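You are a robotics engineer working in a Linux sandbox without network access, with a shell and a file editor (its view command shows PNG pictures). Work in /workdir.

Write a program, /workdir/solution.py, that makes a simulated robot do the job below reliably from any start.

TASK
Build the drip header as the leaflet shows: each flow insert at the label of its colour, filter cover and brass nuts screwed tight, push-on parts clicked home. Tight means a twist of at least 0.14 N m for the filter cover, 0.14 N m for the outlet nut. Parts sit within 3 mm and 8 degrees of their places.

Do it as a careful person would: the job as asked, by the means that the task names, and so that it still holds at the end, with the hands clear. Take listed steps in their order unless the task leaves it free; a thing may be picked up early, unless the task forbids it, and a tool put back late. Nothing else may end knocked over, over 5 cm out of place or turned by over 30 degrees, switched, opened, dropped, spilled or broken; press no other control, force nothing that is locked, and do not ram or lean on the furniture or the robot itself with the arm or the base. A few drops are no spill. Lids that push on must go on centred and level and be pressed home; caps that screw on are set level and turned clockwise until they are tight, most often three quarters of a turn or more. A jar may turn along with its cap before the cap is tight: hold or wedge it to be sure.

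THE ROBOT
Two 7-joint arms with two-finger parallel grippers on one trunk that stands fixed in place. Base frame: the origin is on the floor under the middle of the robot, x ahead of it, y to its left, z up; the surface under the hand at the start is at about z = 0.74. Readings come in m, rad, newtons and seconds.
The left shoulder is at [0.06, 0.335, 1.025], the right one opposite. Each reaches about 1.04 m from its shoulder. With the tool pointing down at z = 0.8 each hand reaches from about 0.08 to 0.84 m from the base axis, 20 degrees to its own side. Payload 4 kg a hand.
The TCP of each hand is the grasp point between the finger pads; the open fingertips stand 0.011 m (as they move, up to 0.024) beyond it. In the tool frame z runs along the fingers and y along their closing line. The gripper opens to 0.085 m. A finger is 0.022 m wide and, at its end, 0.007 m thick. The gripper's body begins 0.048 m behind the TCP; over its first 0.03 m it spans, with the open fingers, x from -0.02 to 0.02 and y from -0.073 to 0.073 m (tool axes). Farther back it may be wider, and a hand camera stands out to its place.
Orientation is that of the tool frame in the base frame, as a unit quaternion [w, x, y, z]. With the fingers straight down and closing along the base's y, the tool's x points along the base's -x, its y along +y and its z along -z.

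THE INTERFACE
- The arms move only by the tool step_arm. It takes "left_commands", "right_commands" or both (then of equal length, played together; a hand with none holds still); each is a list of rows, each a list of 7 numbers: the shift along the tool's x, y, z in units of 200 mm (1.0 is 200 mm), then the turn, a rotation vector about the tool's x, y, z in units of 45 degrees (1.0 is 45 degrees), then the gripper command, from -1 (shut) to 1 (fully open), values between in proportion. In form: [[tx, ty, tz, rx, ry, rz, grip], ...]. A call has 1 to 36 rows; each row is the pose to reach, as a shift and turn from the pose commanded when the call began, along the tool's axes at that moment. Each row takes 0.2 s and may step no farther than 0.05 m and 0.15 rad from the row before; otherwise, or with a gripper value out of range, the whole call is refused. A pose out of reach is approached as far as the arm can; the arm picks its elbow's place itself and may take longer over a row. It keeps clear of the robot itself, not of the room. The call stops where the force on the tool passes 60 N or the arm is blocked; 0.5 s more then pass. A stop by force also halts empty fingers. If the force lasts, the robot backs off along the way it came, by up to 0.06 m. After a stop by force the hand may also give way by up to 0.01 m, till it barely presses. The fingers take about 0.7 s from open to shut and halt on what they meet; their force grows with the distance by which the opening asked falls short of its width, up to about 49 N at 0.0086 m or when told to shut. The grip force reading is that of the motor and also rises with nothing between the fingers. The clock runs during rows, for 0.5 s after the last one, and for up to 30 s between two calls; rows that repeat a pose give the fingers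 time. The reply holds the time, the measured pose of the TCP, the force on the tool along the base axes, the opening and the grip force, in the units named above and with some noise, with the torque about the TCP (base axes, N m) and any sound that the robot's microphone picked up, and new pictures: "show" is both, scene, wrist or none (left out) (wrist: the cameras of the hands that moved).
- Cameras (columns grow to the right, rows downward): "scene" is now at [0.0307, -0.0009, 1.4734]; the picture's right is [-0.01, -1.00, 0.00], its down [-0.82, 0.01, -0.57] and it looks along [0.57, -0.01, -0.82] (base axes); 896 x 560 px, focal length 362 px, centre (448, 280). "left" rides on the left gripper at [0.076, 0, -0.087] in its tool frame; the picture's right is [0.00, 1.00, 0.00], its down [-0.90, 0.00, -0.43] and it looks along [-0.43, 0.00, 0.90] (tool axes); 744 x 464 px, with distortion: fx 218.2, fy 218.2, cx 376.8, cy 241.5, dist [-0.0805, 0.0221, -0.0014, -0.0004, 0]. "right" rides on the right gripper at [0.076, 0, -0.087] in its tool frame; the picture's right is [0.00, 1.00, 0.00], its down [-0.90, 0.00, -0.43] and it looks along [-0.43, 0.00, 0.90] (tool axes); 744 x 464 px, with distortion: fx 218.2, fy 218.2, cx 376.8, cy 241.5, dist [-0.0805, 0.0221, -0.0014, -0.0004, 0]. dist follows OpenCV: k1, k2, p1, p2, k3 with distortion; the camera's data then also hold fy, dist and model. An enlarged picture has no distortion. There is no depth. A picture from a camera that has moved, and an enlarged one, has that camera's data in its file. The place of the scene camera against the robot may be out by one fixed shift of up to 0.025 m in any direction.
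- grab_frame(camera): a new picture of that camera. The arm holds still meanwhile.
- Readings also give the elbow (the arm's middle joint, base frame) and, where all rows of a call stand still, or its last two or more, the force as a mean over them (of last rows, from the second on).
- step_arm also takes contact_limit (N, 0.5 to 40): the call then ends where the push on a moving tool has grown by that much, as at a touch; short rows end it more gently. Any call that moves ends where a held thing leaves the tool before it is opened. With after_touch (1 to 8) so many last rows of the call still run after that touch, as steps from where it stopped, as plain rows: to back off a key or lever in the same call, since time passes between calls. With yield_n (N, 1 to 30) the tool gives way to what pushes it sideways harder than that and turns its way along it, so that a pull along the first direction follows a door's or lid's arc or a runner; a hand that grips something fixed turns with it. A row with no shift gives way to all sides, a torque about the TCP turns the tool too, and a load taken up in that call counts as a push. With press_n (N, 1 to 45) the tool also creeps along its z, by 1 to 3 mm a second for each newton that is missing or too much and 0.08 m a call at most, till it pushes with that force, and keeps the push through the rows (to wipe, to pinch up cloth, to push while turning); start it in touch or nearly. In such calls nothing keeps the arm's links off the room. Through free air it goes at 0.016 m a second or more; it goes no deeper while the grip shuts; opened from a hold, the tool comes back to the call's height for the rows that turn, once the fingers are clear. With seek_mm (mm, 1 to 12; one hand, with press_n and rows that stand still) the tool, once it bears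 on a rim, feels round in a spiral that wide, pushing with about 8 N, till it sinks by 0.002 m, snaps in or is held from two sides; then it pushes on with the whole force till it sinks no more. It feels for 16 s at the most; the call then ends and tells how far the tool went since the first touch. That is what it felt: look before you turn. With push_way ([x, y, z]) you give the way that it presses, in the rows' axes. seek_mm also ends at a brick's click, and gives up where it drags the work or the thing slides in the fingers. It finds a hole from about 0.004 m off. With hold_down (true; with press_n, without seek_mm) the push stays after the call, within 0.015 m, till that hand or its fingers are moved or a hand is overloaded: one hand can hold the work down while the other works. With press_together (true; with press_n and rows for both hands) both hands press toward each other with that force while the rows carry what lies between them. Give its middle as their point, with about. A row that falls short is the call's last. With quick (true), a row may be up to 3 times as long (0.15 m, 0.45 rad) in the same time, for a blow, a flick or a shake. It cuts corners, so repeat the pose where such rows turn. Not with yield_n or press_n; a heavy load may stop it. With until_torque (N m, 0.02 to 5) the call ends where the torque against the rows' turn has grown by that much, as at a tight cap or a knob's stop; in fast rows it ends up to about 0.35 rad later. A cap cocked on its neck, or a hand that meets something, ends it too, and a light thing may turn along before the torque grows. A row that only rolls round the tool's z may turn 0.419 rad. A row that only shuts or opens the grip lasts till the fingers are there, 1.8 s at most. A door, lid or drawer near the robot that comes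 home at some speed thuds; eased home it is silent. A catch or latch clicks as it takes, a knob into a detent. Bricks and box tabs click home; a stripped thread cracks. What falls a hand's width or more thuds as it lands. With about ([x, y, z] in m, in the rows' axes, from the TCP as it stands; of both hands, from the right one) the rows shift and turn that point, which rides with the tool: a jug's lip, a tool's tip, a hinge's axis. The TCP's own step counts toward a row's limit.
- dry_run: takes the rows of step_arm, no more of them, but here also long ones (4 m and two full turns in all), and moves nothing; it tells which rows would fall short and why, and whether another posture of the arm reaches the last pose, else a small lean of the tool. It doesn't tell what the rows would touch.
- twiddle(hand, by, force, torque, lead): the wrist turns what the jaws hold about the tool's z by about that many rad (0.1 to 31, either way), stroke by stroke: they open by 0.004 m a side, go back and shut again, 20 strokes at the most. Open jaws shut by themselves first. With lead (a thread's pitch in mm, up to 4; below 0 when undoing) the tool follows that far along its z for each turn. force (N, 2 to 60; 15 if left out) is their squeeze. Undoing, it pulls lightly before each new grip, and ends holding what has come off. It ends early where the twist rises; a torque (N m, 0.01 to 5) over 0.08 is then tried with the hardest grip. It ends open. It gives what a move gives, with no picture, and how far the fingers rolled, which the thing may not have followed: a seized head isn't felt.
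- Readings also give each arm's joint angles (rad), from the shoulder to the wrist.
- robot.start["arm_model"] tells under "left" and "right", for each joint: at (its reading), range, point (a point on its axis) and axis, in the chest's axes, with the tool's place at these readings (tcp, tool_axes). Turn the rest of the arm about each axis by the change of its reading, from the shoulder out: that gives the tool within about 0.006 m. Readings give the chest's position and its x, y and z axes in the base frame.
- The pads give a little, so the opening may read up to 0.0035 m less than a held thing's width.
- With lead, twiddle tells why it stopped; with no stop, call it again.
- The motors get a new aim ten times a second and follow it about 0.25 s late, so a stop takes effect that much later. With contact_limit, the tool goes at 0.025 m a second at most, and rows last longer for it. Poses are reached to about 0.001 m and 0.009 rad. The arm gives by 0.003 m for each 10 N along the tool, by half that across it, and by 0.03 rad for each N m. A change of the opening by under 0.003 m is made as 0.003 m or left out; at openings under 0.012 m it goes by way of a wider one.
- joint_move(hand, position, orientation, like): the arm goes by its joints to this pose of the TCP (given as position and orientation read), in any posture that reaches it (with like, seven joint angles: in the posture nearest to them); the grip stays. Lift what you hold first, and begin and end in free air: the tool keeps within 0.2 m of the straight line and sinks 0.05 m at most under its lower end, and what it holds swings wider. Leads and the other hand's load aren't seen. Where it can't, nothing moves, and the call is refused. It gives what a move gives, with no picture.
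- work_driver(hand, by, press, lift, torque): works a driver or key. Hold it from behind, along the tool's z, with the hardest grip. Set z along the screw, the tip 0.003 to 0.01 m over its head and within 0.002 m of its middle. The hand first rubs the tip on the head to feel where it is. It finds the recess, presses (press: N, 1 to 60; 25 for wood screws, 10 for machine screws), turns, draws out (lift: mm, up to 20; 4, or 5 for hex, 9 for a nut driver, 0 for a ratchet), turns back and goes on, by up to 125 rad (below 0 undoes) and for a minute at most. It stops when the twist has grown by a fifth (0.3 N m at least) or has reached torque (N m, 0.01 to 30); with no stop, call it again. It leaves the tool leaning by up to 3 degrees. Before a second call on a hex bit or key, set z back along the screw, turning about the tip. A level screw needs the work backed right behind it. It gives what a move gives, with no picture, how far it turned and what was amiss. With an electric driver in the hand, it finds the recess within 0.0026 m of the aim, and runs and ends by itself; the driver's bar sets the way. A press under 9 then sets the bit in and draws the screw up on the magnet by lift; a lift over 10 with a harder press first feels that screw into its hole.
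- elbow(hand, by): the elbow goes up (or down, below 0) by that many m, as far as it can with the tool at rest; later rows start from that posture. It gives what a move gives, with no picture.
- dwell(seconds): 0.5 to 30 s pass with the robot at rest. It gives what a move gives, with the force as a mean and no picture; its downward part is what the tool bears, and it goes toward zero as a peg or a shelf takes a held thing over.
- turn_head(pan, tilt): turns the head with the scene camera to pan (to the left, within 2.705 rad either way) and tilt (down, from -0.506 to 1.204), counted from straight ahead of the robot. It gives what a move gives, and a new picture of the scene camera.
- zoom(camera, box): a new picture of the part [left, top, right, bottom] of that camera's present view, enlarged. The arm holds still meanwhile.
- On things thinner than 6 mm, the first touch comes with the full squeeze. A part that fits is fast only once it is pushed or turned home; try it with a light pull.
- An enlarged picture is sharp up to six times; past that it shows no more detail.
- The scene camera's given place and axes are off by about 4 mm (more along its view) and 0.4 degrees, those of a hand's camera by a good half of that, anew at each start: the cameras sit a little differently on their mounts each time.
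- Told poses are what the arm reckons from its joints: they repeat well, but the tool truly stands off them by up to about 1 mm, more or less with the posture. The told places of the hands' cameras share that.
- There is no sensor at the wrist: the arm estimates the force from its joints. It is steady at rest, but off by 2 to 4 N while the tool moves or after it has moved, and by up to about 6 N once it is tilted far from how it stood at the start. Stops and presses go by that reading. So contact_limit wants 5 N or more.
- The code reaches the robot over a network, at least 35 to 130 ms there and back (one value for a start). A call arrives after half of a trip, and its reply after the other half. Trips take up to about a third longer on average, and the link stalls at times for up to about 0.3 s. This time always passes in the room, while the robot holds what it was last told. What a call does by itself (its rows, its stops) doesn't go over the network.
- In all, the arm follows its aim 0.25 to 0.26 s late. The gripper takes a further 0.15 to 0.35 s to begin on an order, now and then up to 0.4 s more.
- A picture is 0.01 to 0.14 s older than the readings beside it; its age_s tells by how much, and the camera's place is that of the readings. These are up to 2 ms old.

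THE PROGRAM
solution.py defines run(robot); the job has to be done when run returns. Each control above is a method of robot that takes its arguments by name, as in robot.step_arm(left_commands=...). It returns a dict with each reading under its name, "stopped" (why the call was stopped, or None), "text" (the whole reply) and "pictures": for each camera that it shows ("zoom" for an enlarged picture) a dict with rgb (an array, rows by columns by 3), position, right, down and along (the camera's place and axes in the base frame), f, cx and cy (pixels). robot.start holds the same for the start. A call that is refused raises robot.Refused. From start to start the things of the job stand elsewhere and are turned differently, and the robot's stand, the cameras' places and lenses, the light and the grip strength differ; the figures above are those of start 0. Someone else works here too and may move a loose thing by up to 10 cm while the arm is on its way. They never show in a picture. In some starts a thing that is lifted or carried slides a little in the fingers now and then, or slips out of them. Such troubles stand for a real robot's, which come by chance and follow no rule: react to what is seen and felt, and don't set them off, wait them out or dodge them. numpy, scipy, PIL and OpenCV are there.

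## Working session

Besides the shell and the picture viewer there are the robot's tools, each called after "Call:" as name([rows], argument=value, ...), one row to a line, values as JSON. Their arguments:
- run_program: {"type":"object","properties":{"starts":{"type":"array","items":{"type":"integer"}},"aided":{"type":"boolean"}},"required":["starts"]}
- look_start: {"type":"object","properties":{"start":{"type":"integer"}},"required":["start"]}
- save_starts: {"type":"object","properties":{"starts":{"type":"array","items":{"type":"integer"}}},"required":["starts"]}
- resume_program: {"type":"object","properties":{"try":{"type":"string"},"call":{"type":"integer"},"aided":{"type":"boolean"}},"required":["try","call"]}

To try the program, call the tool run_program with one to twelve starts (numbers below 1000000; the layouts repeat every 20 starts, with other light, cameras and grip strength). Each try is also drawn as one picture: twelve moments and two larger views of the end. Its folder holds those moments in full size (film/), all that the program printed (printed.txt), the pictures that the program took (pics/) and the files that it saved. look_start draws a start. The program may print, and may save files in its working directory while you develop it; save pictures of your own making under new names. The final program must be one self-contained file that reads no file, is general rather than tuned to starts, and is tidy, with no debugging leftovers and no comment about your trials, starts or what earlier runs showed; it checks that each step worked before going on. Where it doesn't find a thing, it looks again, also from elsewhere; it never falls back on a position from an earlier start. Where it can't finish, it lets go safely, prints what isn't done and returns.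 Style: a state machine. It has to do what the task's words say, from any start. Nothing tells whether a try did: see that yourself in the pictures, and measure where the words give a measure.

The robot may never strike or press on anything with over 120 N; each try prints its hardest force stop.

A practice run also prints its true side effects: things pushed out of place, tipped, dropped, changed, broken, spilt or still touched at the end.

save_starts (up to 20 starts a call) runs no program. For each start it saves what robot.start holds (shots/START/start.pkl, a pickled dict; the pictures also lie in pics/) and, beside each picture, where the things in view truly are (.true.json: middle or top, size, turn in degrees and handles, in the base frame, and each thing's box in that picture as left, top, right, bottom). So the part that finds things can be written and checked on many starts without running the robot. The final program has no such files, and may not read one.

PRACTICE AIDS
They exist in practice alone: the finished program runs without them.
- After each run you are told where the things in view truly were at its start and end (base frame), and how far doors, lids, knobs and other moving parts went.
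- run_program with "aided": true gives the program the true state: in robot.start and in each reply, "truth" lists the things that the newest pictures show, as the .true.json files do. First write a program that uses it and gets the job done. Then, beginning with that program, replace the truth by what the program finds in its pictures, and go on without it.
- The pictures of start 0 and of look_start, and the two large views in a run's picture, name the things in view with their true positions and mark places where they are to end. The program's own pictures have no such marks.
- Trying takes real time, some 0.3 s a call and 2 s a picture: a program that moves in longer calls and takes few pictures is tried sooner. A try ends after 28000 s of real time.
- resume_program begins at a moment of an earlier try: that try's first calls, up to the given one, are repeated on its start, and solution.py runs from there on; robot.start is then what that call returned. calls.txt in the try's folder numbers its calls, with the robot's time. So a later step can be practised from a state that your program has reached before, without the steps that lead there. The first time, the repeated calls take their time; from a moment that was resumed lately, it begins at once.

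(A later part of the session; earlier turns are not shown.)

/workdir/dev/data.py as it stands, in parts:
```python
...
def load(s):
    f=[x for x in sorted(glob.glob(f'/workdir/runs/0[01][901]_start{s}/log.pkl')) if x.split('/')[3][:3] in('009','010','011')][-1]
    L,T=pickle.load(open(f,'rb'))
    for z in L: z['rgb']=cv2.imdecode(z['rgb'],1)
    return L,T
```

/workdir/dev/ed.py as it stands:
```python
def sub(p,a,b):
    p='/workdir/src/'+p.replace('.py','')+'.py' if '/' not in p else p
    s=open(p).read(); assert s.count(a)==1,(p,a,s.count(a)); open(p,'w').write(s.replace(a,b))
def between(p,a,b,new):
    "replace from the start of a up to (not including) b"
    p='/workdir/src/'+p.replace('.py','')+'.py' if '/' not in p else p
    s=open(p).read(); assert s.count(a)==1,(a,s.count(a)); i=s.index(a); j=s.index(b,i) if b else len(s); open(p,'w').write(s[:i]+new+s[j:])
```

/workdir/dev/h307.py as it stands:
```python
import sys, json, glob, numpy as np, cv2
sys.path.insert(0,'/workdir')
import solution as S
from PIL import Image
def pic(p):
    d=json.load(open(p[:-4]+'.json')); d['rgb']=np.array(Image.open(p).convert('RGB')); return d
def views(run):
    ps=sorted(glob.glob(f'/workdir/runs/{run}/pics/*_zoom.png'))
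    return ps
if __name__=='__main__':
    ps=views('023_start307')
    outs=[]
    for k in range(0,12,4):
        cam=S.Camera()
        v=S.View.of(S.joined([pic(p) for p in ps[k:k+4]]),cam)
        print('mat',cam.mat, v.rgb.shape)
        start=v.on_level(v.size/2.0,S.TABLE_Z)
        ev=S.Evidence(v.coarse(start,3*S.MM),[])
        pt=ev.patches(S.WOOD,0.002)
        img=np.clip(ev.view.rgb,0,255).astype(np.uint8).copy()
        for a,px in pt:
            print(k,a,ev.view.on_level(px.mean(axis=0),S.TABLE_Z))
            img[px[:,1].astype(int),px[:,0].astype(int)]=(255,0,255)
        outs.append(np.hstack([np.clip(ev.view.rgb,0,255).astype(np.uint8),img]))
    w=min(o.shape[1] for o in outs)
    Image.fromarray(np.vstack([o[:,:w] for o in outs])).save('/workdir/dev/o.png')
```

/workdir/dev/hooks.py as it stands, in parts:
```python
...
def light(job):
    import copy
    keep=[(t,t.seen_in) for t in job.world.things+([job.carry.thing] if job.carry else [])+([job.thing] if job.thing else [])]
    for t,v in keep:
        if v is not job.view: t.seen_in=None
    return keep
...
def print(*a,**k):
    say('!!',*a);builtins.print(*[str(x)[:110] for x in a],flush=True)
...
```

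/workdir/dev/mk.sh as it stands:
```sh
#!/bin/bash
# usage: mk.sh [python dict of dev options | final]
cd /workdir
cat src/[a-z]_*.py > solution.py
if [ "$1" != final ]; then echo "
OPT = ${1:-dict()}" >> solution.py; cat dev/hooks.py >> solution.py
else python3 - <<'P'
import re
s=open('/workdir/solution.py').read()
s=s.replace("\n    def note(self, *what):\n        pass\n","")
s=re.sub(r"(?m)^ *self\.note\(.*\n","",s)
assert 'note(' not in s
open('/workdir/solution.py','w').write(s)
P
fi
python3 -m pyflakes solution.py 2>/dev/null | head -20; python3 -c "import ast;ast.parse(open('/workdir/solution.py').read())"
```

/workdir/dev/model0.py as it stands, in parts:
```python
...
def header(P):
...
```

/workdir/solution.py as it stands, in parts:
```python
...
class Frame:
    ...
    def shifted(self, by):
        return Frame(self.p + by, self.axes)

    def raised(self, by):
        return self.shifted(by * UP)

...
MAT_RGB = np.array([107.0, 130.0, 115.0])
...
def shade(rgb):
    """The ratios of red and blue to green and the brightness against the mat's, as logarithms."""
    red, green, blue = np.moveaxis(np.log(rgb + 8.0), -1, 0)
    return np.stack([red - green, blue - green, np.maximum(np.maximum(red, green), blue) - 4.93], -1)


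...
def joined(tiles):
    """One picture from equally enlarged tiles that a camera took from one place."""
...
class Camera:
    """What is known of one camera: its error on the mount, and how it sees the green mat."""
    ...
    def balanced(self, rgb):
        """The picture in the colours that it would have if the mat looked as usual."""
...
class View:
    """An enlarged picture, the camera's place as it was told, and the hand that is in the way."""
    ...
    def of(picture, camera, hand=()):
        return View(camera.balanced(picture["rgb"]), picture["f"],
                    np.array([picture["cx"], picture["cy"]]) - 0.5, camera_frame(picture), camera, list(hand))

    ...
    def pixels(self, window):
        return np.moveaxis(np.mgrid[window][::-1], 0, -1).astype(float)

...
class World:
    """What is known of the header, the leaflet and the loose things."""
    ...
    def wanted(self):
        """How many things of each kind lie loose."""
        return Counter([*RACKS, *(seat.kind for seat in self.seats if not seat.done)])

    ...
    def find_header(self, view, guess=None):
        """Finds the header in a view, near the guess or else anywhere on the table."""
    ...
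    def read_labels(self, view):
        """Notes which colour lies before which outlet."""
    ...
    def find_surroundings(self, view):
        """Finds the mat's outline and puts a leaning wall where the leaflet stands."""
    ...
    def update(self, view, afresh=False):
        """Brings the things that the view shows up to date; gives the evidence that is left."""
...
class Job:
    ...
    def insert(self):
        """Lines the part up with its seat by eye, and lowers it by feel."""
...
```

View /workdir/dev/o.png

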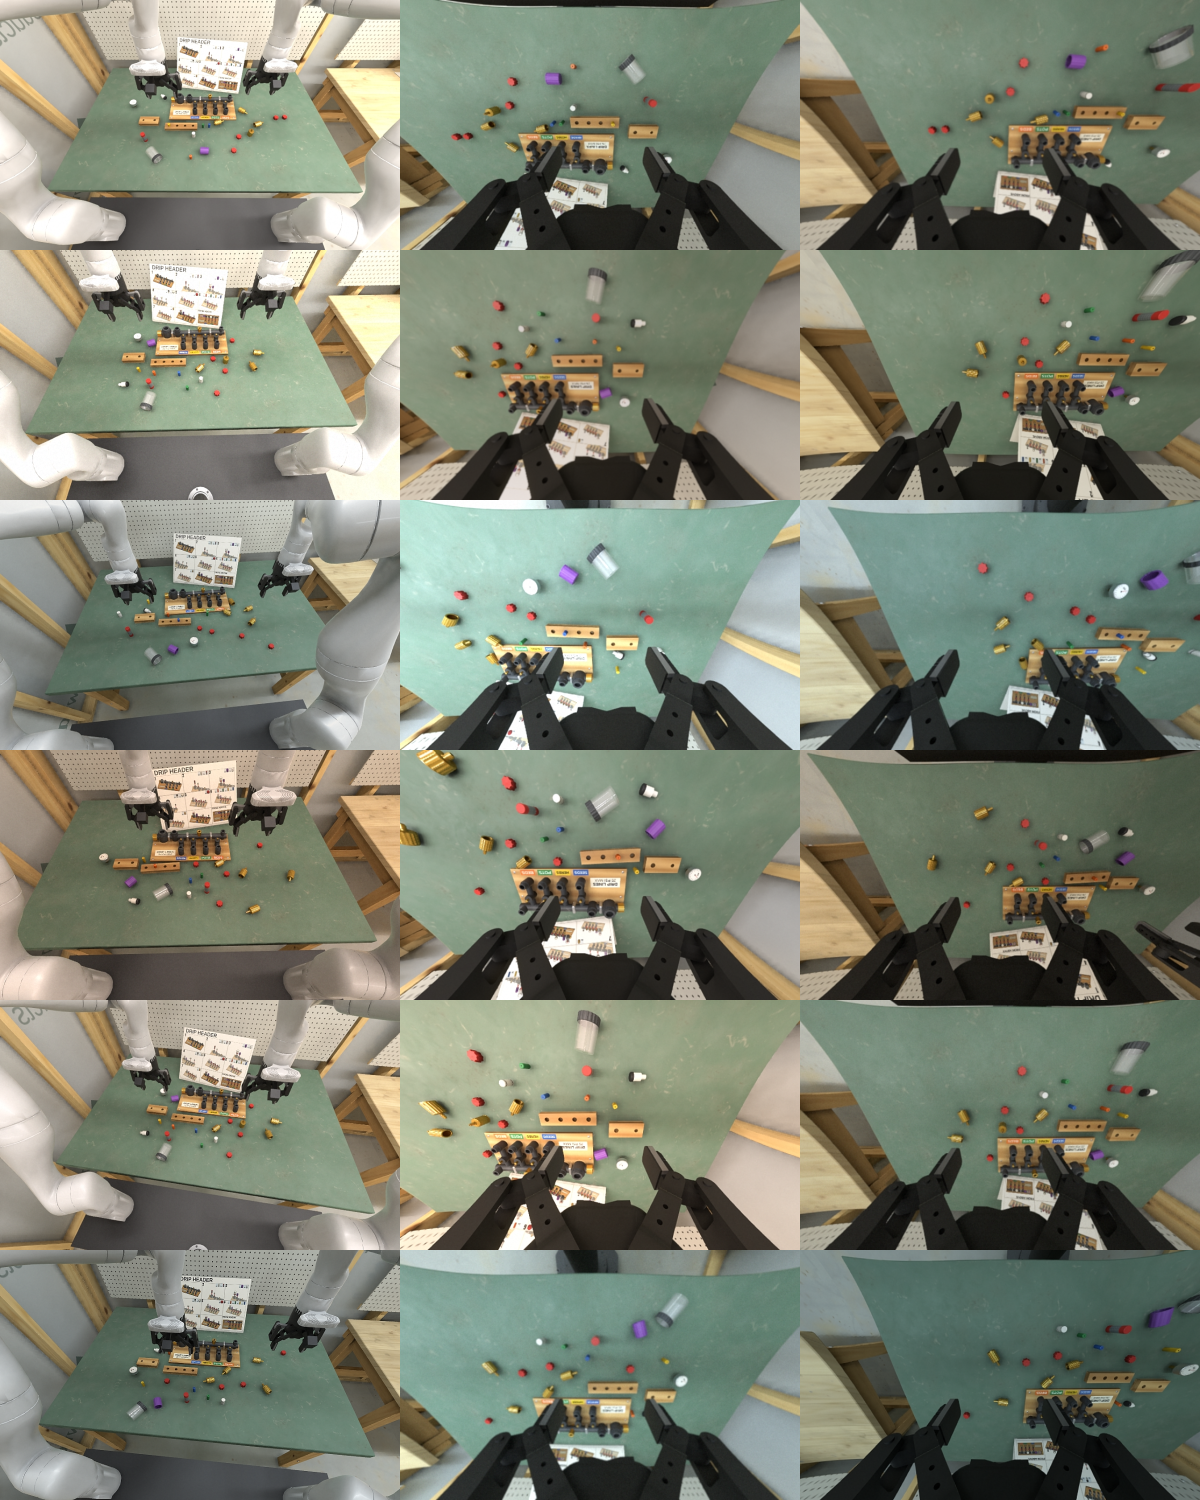

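```bash
cd /workdir && export OMP_NUM_THREADS=1 OPENBLAS_NUM_THREADS=1 && python3 - <<'E'
import sys; sys.path.insert(0,'dev')
from ed import *
import glob
f=[p for p in glob.glob('/workdir/src/*.py') if 'def balanced' in open(p).read()][0]
between(f,'        green = (red < -0.07)','        return rgb * (MAT_RGB','''        greenish = ((red > -0.5) & (red + blue < -0.14) & (blue > -0.35) & (light > -0.7)
                    & (pixels[:, 0] < 245.0))
        for _ in range(2):
            green = greenish & (red < shade(self.mat)[0] + 0.16)
            if green.mean() > 0.2:
                self.mat = np.median(pixels[green & (light >= np.median(light[green]))], axis=0)
''')
E
dev/mk.sh final
cat > dev/bal.py <<'E'
import sys, glob, os, json, numpy as np
sys.path.insert(0,'/workdir'); sys.path.insert(0,'/workdir/dev')
import solution as S, final_023 as O
from PIL import Image
for n,c in ((441,'scene'),(483,'left'),(449,'right'),(503,'left'),(503,'scene'),(457,'right'),(463,'right'),(502,'scene'),(412,'left')):
    rgb=np.array(Image.open(f'/workdir/shots/{n}/pics/000_{c}.png').convert('RGB'))
    h,w=rgb.shape[:2]; rgb=rgb[h//5:-h//5,w//5:-w//5]
    a,b=O.Camera(),S.Camera(); a.balanced(rgb); b.balanced(rgb); print(n,c,a.mat,b.mat)
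for run in ('021_start32','022_start200','022_start215','022_start211','023_start319'):
    cams={}; worst=0; n=0; big=0
    for p in sorted(glob.glob(f'/workdir/runs/{run}/pics/*_zoom.png'),key=lambda p:int(os.path.basename(p).split('_')[0])):
        j=json.load(open(p[:-4]+'.json')); rgb=np.array(Image.open(p).convert('RGB'))
        if j['position'][2]>1.4: key='s'
        else:
            calls=None; key='h%d'%0
            key='l' if 'left' in json.dumps(j) else 'h'
        a,b=O.Camera(),S.Camera(); a.balanced(rgb); b.balanced(rgb)
        d=np.abs(a.mat-b.mat).max(); n+=1; big+=d>3; worst=max(worst,d)
        if d>6: print('  ',os.path.basename(p),a.mat,b.mat)
    print(run,n,big,worst)
E
python3 dev/bal.py 2>&1 | head -60
cat > dev/sv.py <<'E'
import sys, glob, os, numpy as np
from collections import Counter
sys.path.insert(0,'/workdir'); sys.path.insert(0,'/workdir/dev')
import solution as S
from h307 import pic, views
for run in sys.argv[1:]:
    ps=views(run); cam=S.Camera(); v=S.View.of(S.joined([pic(p) for p in ps[:4]]),cam)
    w=S.World(); seen=w.find_header(v); w.header=seen.raised(S.TABLE_Z-seen.p[2])
    cam.mount=cam.mount.shifted((w.header.p-seen.p)@v.told.axes)
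    w.find_surroundings(v); w.read_labels(v); w.update(v,afresh=True)
    print(run,w.labels,len(w.things),'leaflet',len(w.leaflet),'missing',[k.name for k in (w.wanted()-Counter(t.kind for t in w.things))])
    for t in w.things: print('  ',t.kind.name,np.round(t.middle,3),round(float(t.lean)),t.sure)
E
python3 dev/sv.py 023_start307
```

```text
441 scene [118. 129. 102.] [120. 128. 102.]
483 left [107. 130. 115.] [161. 169. 140.]
449 right [107. 130. 115.] [127. 134. 108.]
503 left [120.  131.5 110. ] [125. 135. 114.]
503 scene [165. 186. 157.] [165. 186. 157.]
457 right [ 79. 106.  96.] [ 79. 106.  96.]
463 right [106. 145. 140.] [106. 145. 140.]
502 scene [109. 148. 142.] [109. 148. 142.]
412 left [159. 195. 181.] [159. 195. 181.]
021_start32 121 0 2.0
022_start200 99 0 1.0
   006_zoom.png [113. 123.  98.] [120. 127. 103.]
   008_zoom.png [107. 130. 115.] [129. 136. 112.]
   053_zoom.png [107. 130. 115.] [129. 136. 112.]
   105_zoom.png [107. 130. 115.] [133. 150. 130.]
   164_zoom.png [107. 130. 115.] [110. 130. 107.]
   1072_zoom.png [112. 123.  98.] [119. 126. 102.]
   1074_zoom.png [107. 130. 115.] [129. 137. 112.]
022_start215 101 10 26.0
022_start211 104 0 1.0
023_start319 99 0 1.0
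023_start307 (12, 13, 14, 15) 19 leaflet 1 missing ['yellow flow insert']
   long rack [0.531 0.11  0.75 ] 0 True
   short rack [0.567 0.295 0.751] 0 True
   filter cover [0.354 0.228 0.764] 91 True
   cartridge cap [ 0.381 -0.019  0.758] 91 False
   brass nut [ 0.644 -0.253  0.754] 90 True
   pressure gauge [0.689 0.411 0.761] 0 True
   brass nut [ 0.487 -0.267  0.768] 0 True
   filter screen [0.447 0.294 0.773] 0 True
   air vent [0.766 0.243 0.751] 86 True
   handwheel [ 0.605 -0.49   0.748] 0 True
   handwheel [ 0.601 -0.438  0.748] 0 True
   handwheel [ 0.469 -0.204  0.748] 0 True
   brass nut [ 0.562 -0.104  0.754] 89 True
   handwheel [ 0.388 -0.167  0.748] 0 True
   pressure cartridge [0.473 0.038 0.758] 0 True
   blue flow insert [ 0.536 -0.046  0.756] 0 True
   green flow insert [ 0.534 -0.012  0.756] 0 True
   orange flow insert [0.346 0.049 0.756] 0 True
   brass nut [ 0.552 -0.327  0.754] 90 True
```

```bash
cd /workdir && dev/mk.sh && tail -3 solution.py
```

```text
    if force>15: say('  press',force,aside/MM,self.force,'z %.1f'%(self.pose.p[2]/MM),r or '')
    return r
Arm.press_down=_press_down
```

Call:
run_program(starts=[307,503,412,441,483,449,457,463,502,432,506,465], aided=false)

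```text
start 307: the program ran to its end; ended at 1970 s after 1019 calls; force stops 0; side effects: none; picture: runs/030_start307/film.png
truly, at the start (base frame, m): filter screen middle [0.445, 0.284, 0.773], turned 157.0 degrees; pressure cartridge middle [0.47, 0.028, 0.758], turned 108.0 degrees; blue flow insert middle [0.532, -0.057, 0.756], turned -130.0 degrees; yellow flow insert middle [0.528, 0.166, 0.762], turned -90.0 degrees; green flow insert middle [0.53, -0.022, 0.756], turned -168.0 degrees; orange flow insert middle [0.343, 0.039, 0.756], turned -123.0 degrees; filter cover middle [0.352, 0.22, 0.763], turned 134.0 degrees; cartridge cap middle [0.377, -0.028, 0.757], turned 178.0 degrees; pressure gauge middle [0.688, 0.401, 0.76], turned -15.0 degrees; air vent middle [0.764, 0.232, 0.751], turned 116.0 degrees; valve handwheel middle [0.599, -0.5, 0.748], turned -89.0 degrees; valve handwheel middle [0.383, -0.177, 0.748], turned -45.0 degrees; valve handwheel middle [0.595, -0.448, 0.748], turned -89.0 degrees; valve handwheel middle [0.464, -0.214, 0.748], turned 130.0 degrees; outlet nut middle [0.559, -0.114, 0.754], turned 17.0 degrees; outlet nut middle [0.639, -0.264, 0.754], turned -42.0 degrees
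truly, at the end (base frame, m): filter screen middle [0.722, 0.119, 0.825], turned 97.0 degrees; pressure cartridge middle [0.722, 0.06, 0.808], turned -27.0 degrees; blue flow insert middle [0.624, 0.025, 0.8], turned 156.0 degrees; yellow flow insert middle [0.624, -0.036, 0.8], turned 14.0 degrees; green flow insert middle [0.624, -0.095, 0.8], turned 147.0 degrees; orange flow insert middle [0.625, -0.155, 0.8], turned -167.0 degrees; filter cover middle [0.722, 0.12, 0.828], turned 136.0 degrees; cartridge cap middle [0.722, 0.06, 0.811], turned 122.0 degrees; pressure gauge middle [0.722, -0.065, 0.809], turned -15.0 degrees; air vent middle [0.722, -0.185, 0.811], turned 105.0 degrees; valve handwheel middle [0.676, -0.035, 0.796], turned 136.0 degrees; valve handwheel middle [0.676, -0.155, 0.796], turned -32.0 degrees; valve handwheel middle [0.676, -0.095, 0.796], turned 0.0 degrees; valve handwheel middle [0.676, 0.025, 0.796], turned -49.0 degrees; outlet nut middle [0.624, -0.155, 0.812], turned 12.0 degrees; outlet nut middle [0.624, -0.095, 0.812], turned 62.0 degrees
PLAN: there is no way to take the yellow flow insert
GRASP: the brass nut is not in the fingers as it should be
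The drip header is built.
END real 2129 cpu 177 troubles 2

start 503: the program ran to its end; ended at 1820 s after 957 calls; force stops 0; side effects: none; picture: runs/030_start503/film.png
truly, at the start (base frame, m): filter screen middle [0.393, 0.222, 0.773], turned -132.0 degrees; pressure cartridge middle [0.417, -0.014, 0.758], turned -87.0 degrees; blue flow insert middle [0.456, 0.092, 0.756], turned -40.0 degrees; yellow flow insert middle [0.485, 0.295, 0.756], turned -84.0 degrees; green flow insert middle [0.376, 0.05, 0.756], turned -170.0 degrees; orange flow insert middle [0.462, 0.215, 0.756], turned -108.0 degrees; filter cover middle [0.313, 0.221, 0.763], turned 76.0 degrees; cartridge cap middle [0.661, 0.254, 0.757], turned -158.0 degrees; pressure gauge middle [0.693, 0.329, 0.76], turned -20.0 degrees; air vent middle [0.406, 0.355, 0.751], turned 162.0 degrees; valve handwheel middle [0.471, -0.138, 0.748], turned -74.0 degrees; valve handwheel middle [0.548, -0.081, 0.748], turned -63.0 degrees; valve handwheel middle [0.675, -0.198, 0.748], turned 68.0 degrees; valve handwheel middle [0.349, -0.087, 0.748], turned 84.0 degrees; outlet nut middle [0.494, -0.015, 0.754], turned 48.0 degrees; outlet nut middle [0.532, -0.146, 0.768], turned -104.0 degrees
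truly, at the end (base frame, m): filter screen middle [0.722, 0.17, 0.825], turned -28.0 degrees; pressure cartridge middle [0.722, 0.11, 0.808], turned 168.0 degrees; blue flow insert middle [0.624, 0.074, 0.8], turned 65.0 degrees; yellow flow insert middle [0.624, 0.015, 0.8], turned -84.0 degrees; green flow insert middle [0.624, -0.045, 0.8], turned 174.0 degrees; orange flow insert middle [0.624, -0.105, 0.8], turned -79.0 degrees; filter cover middle [0.722, 0.17, 0.828], turned 149.0 degrees; cartridge cap middle [0.722, 0.11, 0.811], turned 154.0 degrees; pressure gauge middle [0.722, -0.015, 0.809], turned 24.0 degrees; air vent middle [0.722, -0.135, 0.811], turned 121.0 degrees; valve handwheel middle [0.676, 0.015, 0.796], turned -176.0 degrees; valve handwheel middle [0.676, 0.075, 0.796], turned -19.0 degrees; valve handwheel middle [0.676, -0.045, 0.796], turned 24.0 degrees; valve handwheel middle [0.676, -0.105, 0.796], turned 68.0 degrees; outlet nut middle [0.624, -0.045, 0.812], turned -166.0 degrees; outlet nut middle [0.624, 0.075, 0.812], turned -89.0 degrees
SET_UP: the labels could not be read
The drip header is built.
END real 1935 cpu 132 troubles 1

start 412: the program ran to its end; ended at 2081 s after 1102 calls; force stops 0; side effects: none; picture: runs/030_start412/film.png
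truly, at the start (base frame, m): filter screen middle [0.56, 0.299, 0.773], turned -64.0 degrees; pressure cartridge middle [0.702, 0.382, 0.758], turned 116.0 degrees; blue flow insert middle [0.618, 0.043, 0.762], turned -92.0 degrees; yellow flow insert middle [0.791, 0.226, 0.756], turned 67.0 degrees; green flow insert middle [0.658, -0.123, 0.756], turned -103.0 degrees; orange flow insert middle [0.672, 0.103, 0.756], turned 51.0 degrees; filter cover middle [0.414, 0.169, 0.763], turned 132.0 degrees; cartridge cap middle [0.443, 0.074, 0.757], turned 145.0 degrees; pressure gauge middle [0.47, -0.032, 0.76], turned -121.0 degrees; air vent middle [0.718, 0.225, 0.751], turned 167.0 degrees; valve handwheel middle [0.564, -0.069, 0.748], turned 118.0 degrees; valve handwheel middle [0.536, -0.132, 0.748], turned 75.0 degrees; valve handwheel middle [0.493, -0.286, 0.748], turned -107.0 degrees; valve handwheel middle [0.417, -0.417, 0.748], turned -138.0 degrees; outlet nut middle [0.663, -0.234, 0.755], turned 139.0 degrees; outlet nut middle [0.75, -0.281, 0.754], turned 109.0 degrees
truly, at the end (base frame, m): filter screen middle [0.822, 0.07, 0.825], turned -4.0 degrees; pressure cartridge middle [0.822, 0.01, 0.808], turned 165.0 degrees; blue flow insert middle [0.724, -0.025, 0.8], turned -76.0 degrees; yellow flow insert middle [0.724, -0.085, 0.8], turned 82.0 degrees; green flow insert middle [0.724, -0.145, 0.8], turned -149.0 degrees; orange flow insert middle [0.724, -0.205, 0.8], turned 20.0 degrees; filter cover middle [0.822, 0.07, 0.828], turned 104.0 degrees; cartridge cap middle [0.822, 0.01, 0.811], turned 116.0 degrees; pressure gauge middle [0.822, -0.115, 0.809], turned 149.0 degrees; air vent middle [0.822, -0.235, 0.811], turned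 113.0 degrees; valve handwheel middle [0.776, -0.025, 0.796], turned 42.0 degrees; valve handwheel middle [0.776, -0.085, 0.796], turned 148.0 degrees; valve handwheel middle [0.776, -0.145, 0.796], turned 148.0 degrees; valve handwheel middle [0.776, -0.205, 0.796], turned 27.0 degrees; outlet nut middle [0.724, -0.145, 0.812], turned 15.0 degrees; outlet nut middle [0.724, -0.205, 0.812], turned 158.0 degrees
BRING: the part slipped out of the left hand
The drip header is built.
END real 2191 cpu 164 troubles 1

start 441: the program ran to its end; ended at 2140 s after 1115 calls; force stops 0; side effects: none; picture: runs/030_start441/film.png
truly, at the start (base frame, m): filter screen middle [0.413, -0.043, 0.773], turned 92.0 degrees; pressure cartridge middle [0.39, 0.034, 0.758], turned 32.0 degrees; blue flow insert middle [0.462, 0.028, 0.756], turned -163.0 degrees; yellow flow insert middle [0.584, 0.252, 0.756], turned -70.0 degrees; green flow insert middle [0.488, -0.023, 0.756], turned 117.0 degrees; orange flow insert middle [0.538, 0.191, 0.762], turned -87.0 degrees; filter cover middle [0.403, 0.145, 0.763], turned -147.0 degrees; cartridge cap middle [0.461, 0.293, 0.757], turned -131.0 degrees; pressure gauge middle [0.588, 0.437, 0.76], turned -171.0 degrees; air vent middle [0.371, 0.264, 0.751], turned 148.0 degrees; valve handwheel middle [0.35, -0.093, 0.748], turned -37.0 degrees; valve handwheel middle [0.557, 0.003, 0.748], turned -34.0 degrees; valve handwheel middle [0.67, -0.323, 0.748], turned -170.0 degrees; valve handwheel middle [0.499, -0.137, 0.748], turned -102.0 degrees; outlet nut middle [0.562, -0.114, 0.754], turned 31.0 degrees; outlet nut middle [0.505, -0.216, 0.754], turned 56.0 degrees
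truly, at the end (base frame, m): filter screen middle [0.722, 0.17, 0.825], turned 45.0 degrees; pressure cartridge middle [0.723, 0.11, 0.808], turned 18.0 degrees; blue flow insert middle [0.625, 0.075, 0.8], turned -135.0 degrees; yellow flow insert middle [0.625, 0.015, 0.8], turned -99.0 degrees; green flow insert middle [0.624, -0.045, 0.8], turned 104.0 degrees; orange flow insert middle [0.624, -0.105, 0.8], turned 108.0 degrees; filter cover middle [0.722, 0.17, 0.828], turned -162.0 degrees; cartridge cap middle [0.722, 0.11, 0.811], turned 152.0 degrees; pressure gauge middle [0.722, -0.015, 0.809], turned -142.0 degrees; air vent middle [0.722, -0.135, 0.811], turned 105.0 degrees; valve handwheel middle [0.676, -0.105, 0.796], turned 52.0 degrees; valve handwheel middle [0.676, 0.075, 0.796], turned -169.0 degrees; valve handwheel middle [0.676, -0.045, 0.796], turned 113.0 degrees; valve handwheel middle [0.676, 0.015, 0.796], turned -26.0 degrees; outlet nut middle [0.624, -0.045, 0.812], turned 166.0 degrees; outlet nut middle [0.624, 0.075, 0.812], turned 30.0 degrees
GRASP: the part slipped out of the left hand
SCREW: the filter cover did not run down its thread
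BRING: the left arm was stopped: stopped in row 32 (left hand): the arm was blocked; the commanded pose is now
SCREW: the left arm did not reach its pose
RECOVER: the left arm did not reach its pose
RECOVER: the left arm did not reach its pose
BRING: the part slipped out of the right hand
The drip header is built.
END real 2303 cpu 200 troubles 5

start 483: the program ran to its end; ended at 1746 s after 932 calls; force stops 0; side effects: none; picture: runs/030_start483/film.png
truly, at the start (base frame, m): filter screen middle [0.393, 0.222, 0.773], turned -132.0 degrees; pressure cartridge middle [0.417, -0.014, 0.758], turned -87.0 degrees; blue flow insert middle [0.456, 0.092, 0.756], turned -40.0 degrees; yellow flow insert middle [0.485, 0.295, 0.756], turned -84.0 degrees; green flow insert middle [0.376, 0.05, 0.756], turned -170.0 degrees; orange flow insert middle [0.462, 0.215, 0.756], turned -108.0 degrees; filter cover middle [0.313, 0.221, 0.763], turned 76.0 degrees; cartridge cap middle [0.661, 0.254, 0.757], turned -158.0 degrees; pressure gauge middle [0.693, 0.329, 0.76], turned -20.0 degrees; air vent middle [0.406, 0.355, 0.751], turned 162.0 degrees; valve handwheel middle [0.471, -0.138, 0.748], turned -74.0 degrees; valve handwheel middle [0.548, -0.081, 0.748], turned -63.0 degrees; valve handwheel middle [0.675, -0.198, 0.748], turned 68.0 degrees; valve handwheel middle [0.349, -0.087, 0.748], turned 84.0 degrees; outlet nut middle [0.494, -0.015, 0.754], turned 48.0 degrees; outlet nut middle [0.532, -0.146, 0.768], turned -104.0 degrees
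truly, at the end (base frame, m): filter screen middle [0.722, 0.17, 0.825], turned -16.0 degrees; pressure cartridge middle [0.722, 0.11, 0.808], turned -179.0 degrees; blue flow insert middle [0.624, 0.075, 0.8], turned 65.0 degrees; yellow flow insert middle [0.624, 0.014, 0.8], turned -83.0 degrees; green flow insert middle [0.624, -0.045, 0.8], turned 175.0 degrees; orange flow insert middle [0.624, -0.105, 0.8], turned -78.0 degrees; filter cover middle [0.722, 0.17, 0.828], turned 150.0 degrees; cartridge cap middle [0.722, 0.11, 0.811], turned 154.0 degrees; pressure gauge middle [0.722, -0.015, 0.809], turned 24.0 degrees; air vent middle [0.722, -0.135, 0.811], turned 121.0 degrees; valve handwheel middle [0.676, 0.015, 0.796], turned -179.0 degrees; valve handwheel middle [0.676, 0.075, 0.796], turned -18.0 degrees; valve handwheel middle [0.676, -0.045, 0.796], turned 24.0 degrees; valve handwheel middle [0.676, -0.105, 0.796], turned 69.0 degrees; outlet nut middle [0.624, -0.045, 0.812], turned -119.0 degrees; outlet nut middle [0.624, 0.075, 0.812], turned 60.0 degrees
The drip header is built.
END real 1909 cpu 124 troubles 0

start 449: the program ran to its end; ended at 1954 s after 1015 calls; force stops 0; side effects: none; picture: runs/030_start449/film.png
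truly, at the start (base frame, m): filter screen middle [0.566, -0.132, 0.773], turned 92.0 degrees; pressure cartridge middle [0.605, 0.376, 0.758], turned -133.0 degrees; blue flow insert middle [0.547, 0.092, 0.762], turned -89.0 degrees; yellow flow insert middle [0.469, 0.134, 0.756], turned 134.0 degrees; green flow insert middle [0.548, 0.048, 0.762], turned -89.0 degrees; orange flow insert middle [0.546, 0.136, 0.762], turned -89.0 degrees; filter cover middle [0.463, 0.287, 0.763], turned -21.0 degrees; cartridge cap middle [0.515, -0.016, 0.757], turned 73.0 degrees; pressure gauge middle [0.365, 0.346, 0.76], turned 106.0 degrees; air vent middle [0.369, 0.204, 0.751], turned 137.0 degrees; valve handwheel middle [0.456, 0.068, 0.748], turned 49.0 degrees; valve handwheel middle [0.666, -0.399, 0.748], turned -62.0 degrees; valve handwheel middle [0.374, -0.086, 0.748], turned 105.0 degrees; valve handwheel middle [0.473, -0.312, 0.748], turned 9.0 degrees; outlet nut middle [0.494, -0.136, 0.754], turned -116.0 degrees; outlet nut middle [0.513, -0.217, 0.754], turned 48.0 degrees
truly, at the end (base frame, m): filter screen middle [0.723, 0.12, 0.825], turned -162.0 degrees; pressure cartridge middle [0.722, 0.06, 0.808], turned 152.0 degrees; blue flow insert middle [0.624, 0.025, 0.8], turned -164.0 degrees; yellow flow insert middle [0.624, -0.036, 0.8], turned -121.0 degrees; green flow insert middle [0.624, -0.096, 0.8], turned -134.0 degrees; orange flow insert middle [0.624, -0.155, 0.8], turned -135.0 degrees; filter cover middle [0.722, 0.12, 0.828], turned 130.0 degrees; cartridge cap middle [0.722, 0.06, 0.811], turned 175.0 degrees; pressure gauge middle [0.722, -0.065, 0.809], turned 1.0 degrees; air vent middle [0.722, -0.185, 0.811], turned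 91.0 degrees; valve handwheel middle [0.676, 0.025, 0.796], turned -130.0 degrees; valve handwheel middle [0.676, -0.035, 0.796], turned 162.0 degrees; valve handwheel middle [0.676, -0.155, 0.796], turned -149.0 degrees; valve handwheel middle [0.676, -0.095, 0.796], turned -34.0 degrees; outlet nut middle [0.624, -0.095, 0.812], turned -111.0 degrees; outlet nut middle [0.624, -0.035, 0.812], turned 178.0 degrees
The drip header is built.
END real 2122 cpu 150 troubles 0

start 457: the program ran to its end; ended at 2048 s after 1016 calls; force stops 0; side effects: none; picture: runs/030_start457/film.png
truly, at the start (base frame, m): filter screen middle [0.409, 0.093, 0.773], turned 108.0 degrees; pressure cartridge middle [0.413, -0.075, 0.758], turned -165.0 degrees; blue flow insert middle [0.466, 0.064, 0.756], turned -152.0 degrees; yellow flow insert middle [0.474, 0.32, 0.756], turned 42.0 degrees; green flow insert middle [0.43, -0.006, 0.756], turned -30.0 degrees; orange flow insert middle [0.698, 0.235, 0.756], turned -68.0 degrees; filter cover middle [0.33, 0.304, 0.763], turned -125.0 degrees; cartridge cap middle [0.38, 0.222, 0.757], turned 112.0 degrees; pressure gauge middle [0.54, 0.383, 0.76], turned -134.0 degrees; air vent middle [0.71, 0.304, 0.751], turned 142.0 degrees; valve handwheel middle [0.507, 0.207, 0.748], turned 17.0 degrees; valve handwheel middle [0.522, -0.175, 0.748], turned 170.0 degrees; valve handwheel middle [0.761, -0.416, 0.748], turned -32.0 degrees; valve handwheel middle [0.498, -0.068, 0.748], turned 159.0 degrees; outlet nut middle [0.527, -0.001, 0.754], turned -162.0 degrees; outlet nut middle [0.592, -0.087, 0.754], turned -130.0 degrees
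truly, at the end (base frame, m): filter screen middle [0.772, 0.17, 0.825], turned -57.0 degrees; pressure cartridge middle [0.771, 0.11, 0.808], turned -75.0 degrees; blue flow insert middle [0.674, 0.074, 0.8], turned 150.0 degrees; yellow flow insert middle [0.675, 0.015, 0.8], turned 43.0 degrees; green flow insert middle [0.674, -0.045, 0.8], turned 166.0 degrees; orange flow insert middle [0.674, -0.106, 0.8], turned -23.0 degrees; filter cover middle [0.772, 0.17, 0.828], turned 130.0 degrees; cartridge cap middle [0.772, 0.11, 0.811], turned 120.0 degrees; pressure gauge middle [0.772, -0.015, 0.809], turned -103.0 degrees; air vent middle [0.772, -0.135, 0.811], turned 119.0 degrees; valve handwheel middle [0.726, -0.105, 0.796], turned -117.0 degrees; valve handwheel middle [0.726, 0.015, 0.796], turned -57.0 degrees; valve handwheel middle [0.726, -0.045, 0.796], turned -107.0 degrees; valve handwheel middle [0.726, 0.075, 0.796], turned -67.0 degrees; outlet nut middle [0.674, -0.045, 0.812], turned -45.0 degrees; outlet nut middle [0.674, 0.075, 0.812], turned 16.0 degrees
BRING: the part slipped out of the right hand
The drip header is built.
END real 2149 cpu 158 troubles 1

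start 463: the program ran to its end; ended at 1720 s after 920 calls; force stops 0; side effects: none; picture: runs/030_start463/film.png
truly, at the start (base frame, m): filter screen middle [0.393, 0.222, 0.773], turned -132.0 degrees; pressure cartridge middle [0.417, -0.014, 0.758], turned -87.0 degrees; blue flow insert middle [0.456, 0.092, 0.756], turned -40.0 degrees; yellow flow insert middle [0.485, 0.295, 0.756], turned -84.0 degrees; green flow insert middle [0.376, 0.05, 0.756], turned -170.0 degrees; orange flow insert middle [0.462, 0.215, 0.756], turned -108.0 degrees; filter cover middle [0.313, 0.221, 0.763], turned 76.0 degrees; cartridge cap middle [0.661, 0.254, 0.757], turned -158.0 degrees; pressure gauge middle [0.693, 0.329, 0.76], turned -20.0 degrees; air vent middle [0.406, 0.355, 0.751], turned 162.0 degrees; valve handwheel middle [0.471, -0.138, 0.748], turned -74.0 degrees; valve handwheel middle [0.548, -0.081, 0.748], turned -63.0 degrees; valve handwheel middle [0.675, -0.198, 0.748], turned 68.0 degrees; valve handwheel middle [0.349, -0.087, 0.748], turned 84.0 degrees; outlet nut middle [0.494, -0.015, 0.754], turned 48.0 degrees; outlet nut middle [0.532, -0.146, 0.768], turned -104.0 degrees
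truly, at the end (base frame, m): filter screen middle [0.722, 0.17, 0.825], turned -27.0 degrees; pressure cartridge middle [0.722, 0.109, 0.808], turned 168.0 degrees; blue flow insert middle [0.624, 0.075, 0.8], turned 65.0 degrees; yellow flow insert middle [0.624, 0.015, 0.8], turned -84.0 degrees; green flow insert middle [0.624, -0.045, 0.8], turned 174.0 degrees; orange flow insert middle [0.624, -0.106, 0.8], turned -78.0 degrees; filter cover middle [0.722, 0.17, 0.828], turned 151.0 degrees; cartridge cap middle [0.722, 0.11, 0.811], turned 150.0 degrees; pressure gauge middle [0.722, -0.015, 0.809], turned 25.0 degrees; air vent middle [0.722, -0.135, 0.811], turned 119.0 degrees; valve handwheel middle [0.676, 0.015, 0.796], turned -179.0 degrees; valve handwheel middle [0.676, 0.075, 0.796], turned 117.0 degrees; valve handwheel middle [0.676, -0.045, 0.796], turned 23.0 degrees; valve handwheel middle [0.676, -0.105, 0.796], turned 84.0 degrees; outlet nut middle [0.624, -0.045, 0.812], turned 29.0 degrees; outlet nut middle [0.624, 0.075, 0.812], turned -89.0 degrees
The drip header is built.
END real 1883 cpu 119 troubles 0

start 502: the program ran to its end; ended at 1907 s after 1029 calls; force stops 0; side effects: none; picture: runs/030_start502/film.png
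truly, at the start (base frame, m): filter screen middle [0.487, 0.328, 0.773], turned 162.0 degrees; pressure cartridge middle [0.586, 0.281, 0.758], turned -62.0 degrees; blue flow insert middle [0.528, 0.128, 0.762], turned -90.0 degrees; yellow flow insert middle [0.485, 0.199, 0.756], turned -93.0 degrees; green flow insert middle [0.564, -0.056, 0.756], turned -74.0 degrees; orange flow insert middle [0.569, 0.183, 0.756], turned 107.0 degrees; filter cover middle [0.421, 0.401, 0.763], turned 45.0 degrees; cartridge cap middle [0.403, 0.181, 0.757], turned -97.0 degrees; pressure gauge middle [0.599, 0.387, 0.755], turned -72.0 degrees; air vent middle [0.454, 0.238, 0.752], turned -75.0 degrees; valve handwheel middle [0.561, -0.142, 0.748], turned 63.0 degrees; valve handwheel middle [0.474, 0.055, 0.748], turned -56.0 degrees; valve handwheel middle [0.422, -0.058, 0.748], turned 0.0 degrees; valve handwheel middle [0.508, -0.313, 0.748], turned 177.0 degrees; outlet nut middle [0.511, -0.014, 0.754], turned 139.0 degrees; outlet nut middle [0.654, -0.248, 0.754], turned 85.0 degrees
truly, at the end (base frame, m): filter screen middle [0.722, 0.17, 0.825], turned -93.0 degrees; pressure cartridge middle [0.722, 0.11, 0.808], turned 164.0 degrees; blue flow insert middle [0.624, 0.074, 0.8], turned 15.0 degrees; yellow flow insert middle [0.625, 0.015, 0.8], turned -78.0 degrees; green flow insert middle [0.624, -0.045, 0.8], turned -89.0 degrees; orange flow insert middle [0.624, -0.105, 0.8], turned 122.0 degrees; filter cover middle [0.722, 0.17, 0.828], turned 150.0 degrees; cartridge cap middle [0.722, 0.11, 0.811], turned 180.0 degrees; pressure gauge middle [0.722, -0.015, 0.809], turned -166.0 degrees; air vent middle [0.722, -0.135, 0.811], turned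 74.0 degrees; valve handwheel middle [0.676, 0.015, 0.796], turned 4.0 degrees; valve handwheel middle [0.676, -0.105, 0.796], turned -63.0 degrees; valve handwheel middle [0.676, 0.075, 0.796], turned 105.0 degrees; valve handwheel middle [0.676, -0.045, 0.796], turned 132.0 degrees; outlet nut middle [0.624, 0.075, 0.812], turned -132.0 degrees; outlet nut middle [0.624, -0.105, 0.812], turned 180.0 degrees
GRASP: the handwheel is not in the fingers as it should be
The drip header is built.
END real 2095 cpu 165 troubles 1

start 432: the program ran to its end; ended at 2033 s after 1091 calls; force stops 0; side effects: none; picture: runs/030_start432/film.png
truly, at the start (base frame, m): filter screen middle [0.56, 0.299, 0.773], turned -64.0 degrees; pressure cartridge middle [0.702, 0.381, 0.758], turned 116.0 degrees; blue flow insert middle [0.618, 0.043, 0.762], turned -92.0 degrees; yellow flow insert middle [0.791, 0.226, 0.756], turned 67.0 degrees; green flow insert middle [0.658, -0.123, 0.756], turned -103.0 degrees; orange flow insert middle [0.672, 0.103, 0.756], turned 51.0 degrees; filter cover middle [0.414, 0.169, 0.763], turned 132.0 degrees; cartridge cap middle [0.443, 0.074, 0.757], turned 145.0 degrees; pressure gauge middle [0.47, -0.032, 0.76], turned -121.0 degrees; air vent middle [0.718, 0.224, 0.751], turned 167.0 degrees; valve handwheel middle [0.564, -0.07, 0.748], turned 118.0 degrees; valve handwheel middle [0.536, -0.133, 0.748], turned 75.0 degrees; valve handwheel middle [0.493, -0.286, 0.748], turned -107.0 degrees; valve handwheel middle [0.417, -0.417, 0.748], turned -138.0 degrees; outlet nut middle [0.663, -0.234, 0.755], turned 139.0 degrees; outlet nut middle [0.75, -0.282, 0.754], turned 109.0 degrees
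truly, at the end (base frame, m): filter screen middle [0.822, 0.069, 0.825], turned -3.0 degrees; pressure cartridge middle [0.822, 0.01, 0.808], turned -177.0 degrees; blue flow insert middle [0.724, -0.025, 0.8], turned 28.0 degrees; yellow flow insert middle [0.724, -0.085, 0.8], turned 81.0 degrees; green flow insert middle [0.724, -0.145, 0.8], turned -148.0 degrees; orange flow insert middle [0.724, -0.206, 0.8], turned 20.0 degrees; filter cover middle [0.822, 0.07, 0.828], turned 103.0 degrees; cartridge cap middle [0.822, 0.01, 0.811], turned 117.0 degrees; pressure gauge middle [0.822, -0.115, 0.809], turned 148.0 degrees; air vent middle [0.822, -0.235, 0.811], turned 113.0 degrees; valve handwheel middle [0.776, -0.025, 0.796], turned 42.0 degrees; valve handwheel middle [0.776, -0.085, 0.796], turned 161.0 degrees; valve handwheel middle [0.776, -0.145, 0.796], turned 144.0 degrees; valve handwheel middle [0.776, -0.205, 0.796], turned 12.0 degrees; outlet nut middle [0.724, -0.145, 0.812], turned 52.0 degrees; outlet nut middle [0.724, -0.205, 0.812], turned -66.0 degrees
GRASP: the brass nut is not in the fingers as it should be
The drip header is built.
END real 2139 cpu 155 troubles 1

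start 506: the program ran to its end; ended at 1982 s after 1016 calls; force stops 0; side effects: none; picture: runs/030_start506/film.png
truly, at the start (base frame, m): filter screen middle [0.571, -0.05, 0.773], turned 63.0 degrees; pressure cartridge middle [0.495, 0.054, 0.758], turned 81.0 degrees; blue flow insert middle [0.514, 0.139, 0.756], turned -128.0 degrees; yellow flow insert middle [0.678, 0.247, 0.756], turned 168.0 degrees; green flow insert middle [0.598, 0.008, 0.762], turned -87.0 degrees; orange flow insert middle [0.605, 0.217, 0.756], turned -137.0 degrees; filter cover middle [0.39, 0.246, 0.763], turned -124.0 degrees; cartridge cap middle [0.422, 0.337, 0.757], turned 161.0 degrees; pressure gauge middle [0.816, 0.365, 0.76], turned -170.0 degrees; air vent middle [0.49, 0.308, 0.751], turned -140.0 degrees; valve handwheel middle [0.378, -0.025, 0.748], turned -173.0 degrees; valve handwheel middle [0.712, -0.274, 0.748], turned -162.0 degrees; valve handwheel middle [0.437, -0.044, 0.748], turned 119.0 degrees; valve handwheel middle [0.638, -0.192, 0.748], turned 49.0 degrees; outlet nut middle [0.577, -0.107, 0.754], turned -72.0 degrees; outlet nut middle [0.557, -0.24, 0.754], turned -114.0 degrees
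truly, at the end (base frame, m): filter screen middle [0.772, 0.17, 0.825], turned 93.0 degrees; pressure cartridge middle [0.772, 0.11, 0.808], turned 156.0 degrees; blue flow insert middle [0.674, 0.075, 0.8], turned -23.0 degrees; yellow flow insert middle [0.674, 0.015, 0.8], turned 153.0 degrees; green flow insert middle [0.674, -0.045, 0.8], turned -133.0 degrees; orange flow insert middle [0.674, -0.105, 0.8], turned -108.0 degrees; filter cover middle [0.772, 0.17, 0.828], turned 120.0 degrees; cartridge cap middle [0.772, 0.11, 0.811], turned 135.0 degrees; pressure gauge middle [0.772, -0.015, 0.809], turned 158.0 degrees; air vent middle [0.772, -0.135, 0.811], turned 90.0 degrees; valve handwheel middle [0.726, -0.105, 0.796], turned -56.0 degrees; valve handwheel middle [0.726, -0.045, 0.796], turned -42.0 degrees; valve handwheel middle [0.726, 0.075, 0.796], turned -76.0 degrees; valve handwheel middle [0.726, 0.015, 0.796], turned -11.0 degrees; outlet nut middle [0.674, 0.015, 0.812], turned -139.0 degrees; outlet nut middle [0.674, -0.045, 0.812], turned 171.0 degrees
The drip header is built.
END real 2114 cpu 159 troubles 0

start 465: the program ran to its end; ended at 1867 s after 966 calls; force stops 0; side effects: none; picture: runs/030_start465/film.png
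truly, at the start (base frame, m): filter screen middle [0.694, 0.366, 0.773], turned 156.0 degrees; pressure cartridge middle [0.507, 0.438, 0.758], turned -58.0 degrees; blue flow insert middle [0.492, 0.17, 0.762], turned -110.0 degrees; yellow flow insert middle [0.642, 0.341, 0.756], turned 42.0 degrees; green flow insert middle [0.526, 0.063, 0.756], turned -158.0 degrees; orange flow insert middle [0.506, 0.212, 0.762], turned -110.0 degrees; filter cover middle [0.405, 0.442, 0.763], turned -84.0 degrees; cartridge cap middle [0.496, -0.005, 0.757], turned 141.0 degrees; pressure gauge middle [0.353, 0.137, 0.76], turned -117.0 degrees; air vent middle [0.581, 0.521, 0.751], turned 131.0 degrees; valve handwheel middle [0.688, -0.168, 0.748], turned -86.0 degrees; valve handwheel middle [0.305, -0.073, 0.748], turned -155.0 degrees; valve handwheel middle [0.312, -0.285, 0.748], turned -167.0 degrees; valve handwheel middle [0.459, -0.241, 0.748], turned 81.0 degrees; outlet nut middle [0.429, 0.015, 0.768], turned -62.0 degrees; outlet nut middle [0.58, -0.204, 0.754], turned -102.0 degrees
truly, at the end (base frame, m): filter screen middle [0.722, 0.219, 0.825], turned -100.0 degrees; pressure cartridge middle [0.722, 0.159, 0.808], turned -74.0 degrees; blue flow insert middle [0.625, 0.125, 0.8], turned -7.0 degrees; yellow flow insert middle [0.624, 0.064, 0.8], turned 43.0 degrees; green flow insert middle [0.623, 0.005, 0.8], turned -158.0 degrees; orange flow insert middle [0.624, -0.056, 0.8], turned -149.0 degrees; filter cover middle [0.722, 0.22, 0.828], turned -147.0 degrees; cartridge cap middle [0.722, 0.16, 0.811], turned 141.0 degrees; pressure gauge middle [0.722, 0.035, 0.809], turned 123.0 degrees; air vent middle [0.722, -0.085, 0.811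], turned 107.0 degrees; valve handwheel middle [0.676, 0.005, 0.796], turned -131.0 degrees; valve handwheel middle [0.676, 0.065, 0.796], turned -110.0 degrees; valve handwheel middle [0.676, -0.055, 0.796], turned -90.0 degrees; valve handwheel middle [0.676, 0.125, 0.796], turned 66.0 degrees; outlet nut middle [0.624, 0.125, 0.812], turned -32.0 degrees; outlet nut middle [0.624, -0.055, 0.812], turned 62.0 degrees
The drip header is built.
END real 2015 cpu 146 troubles 0
```

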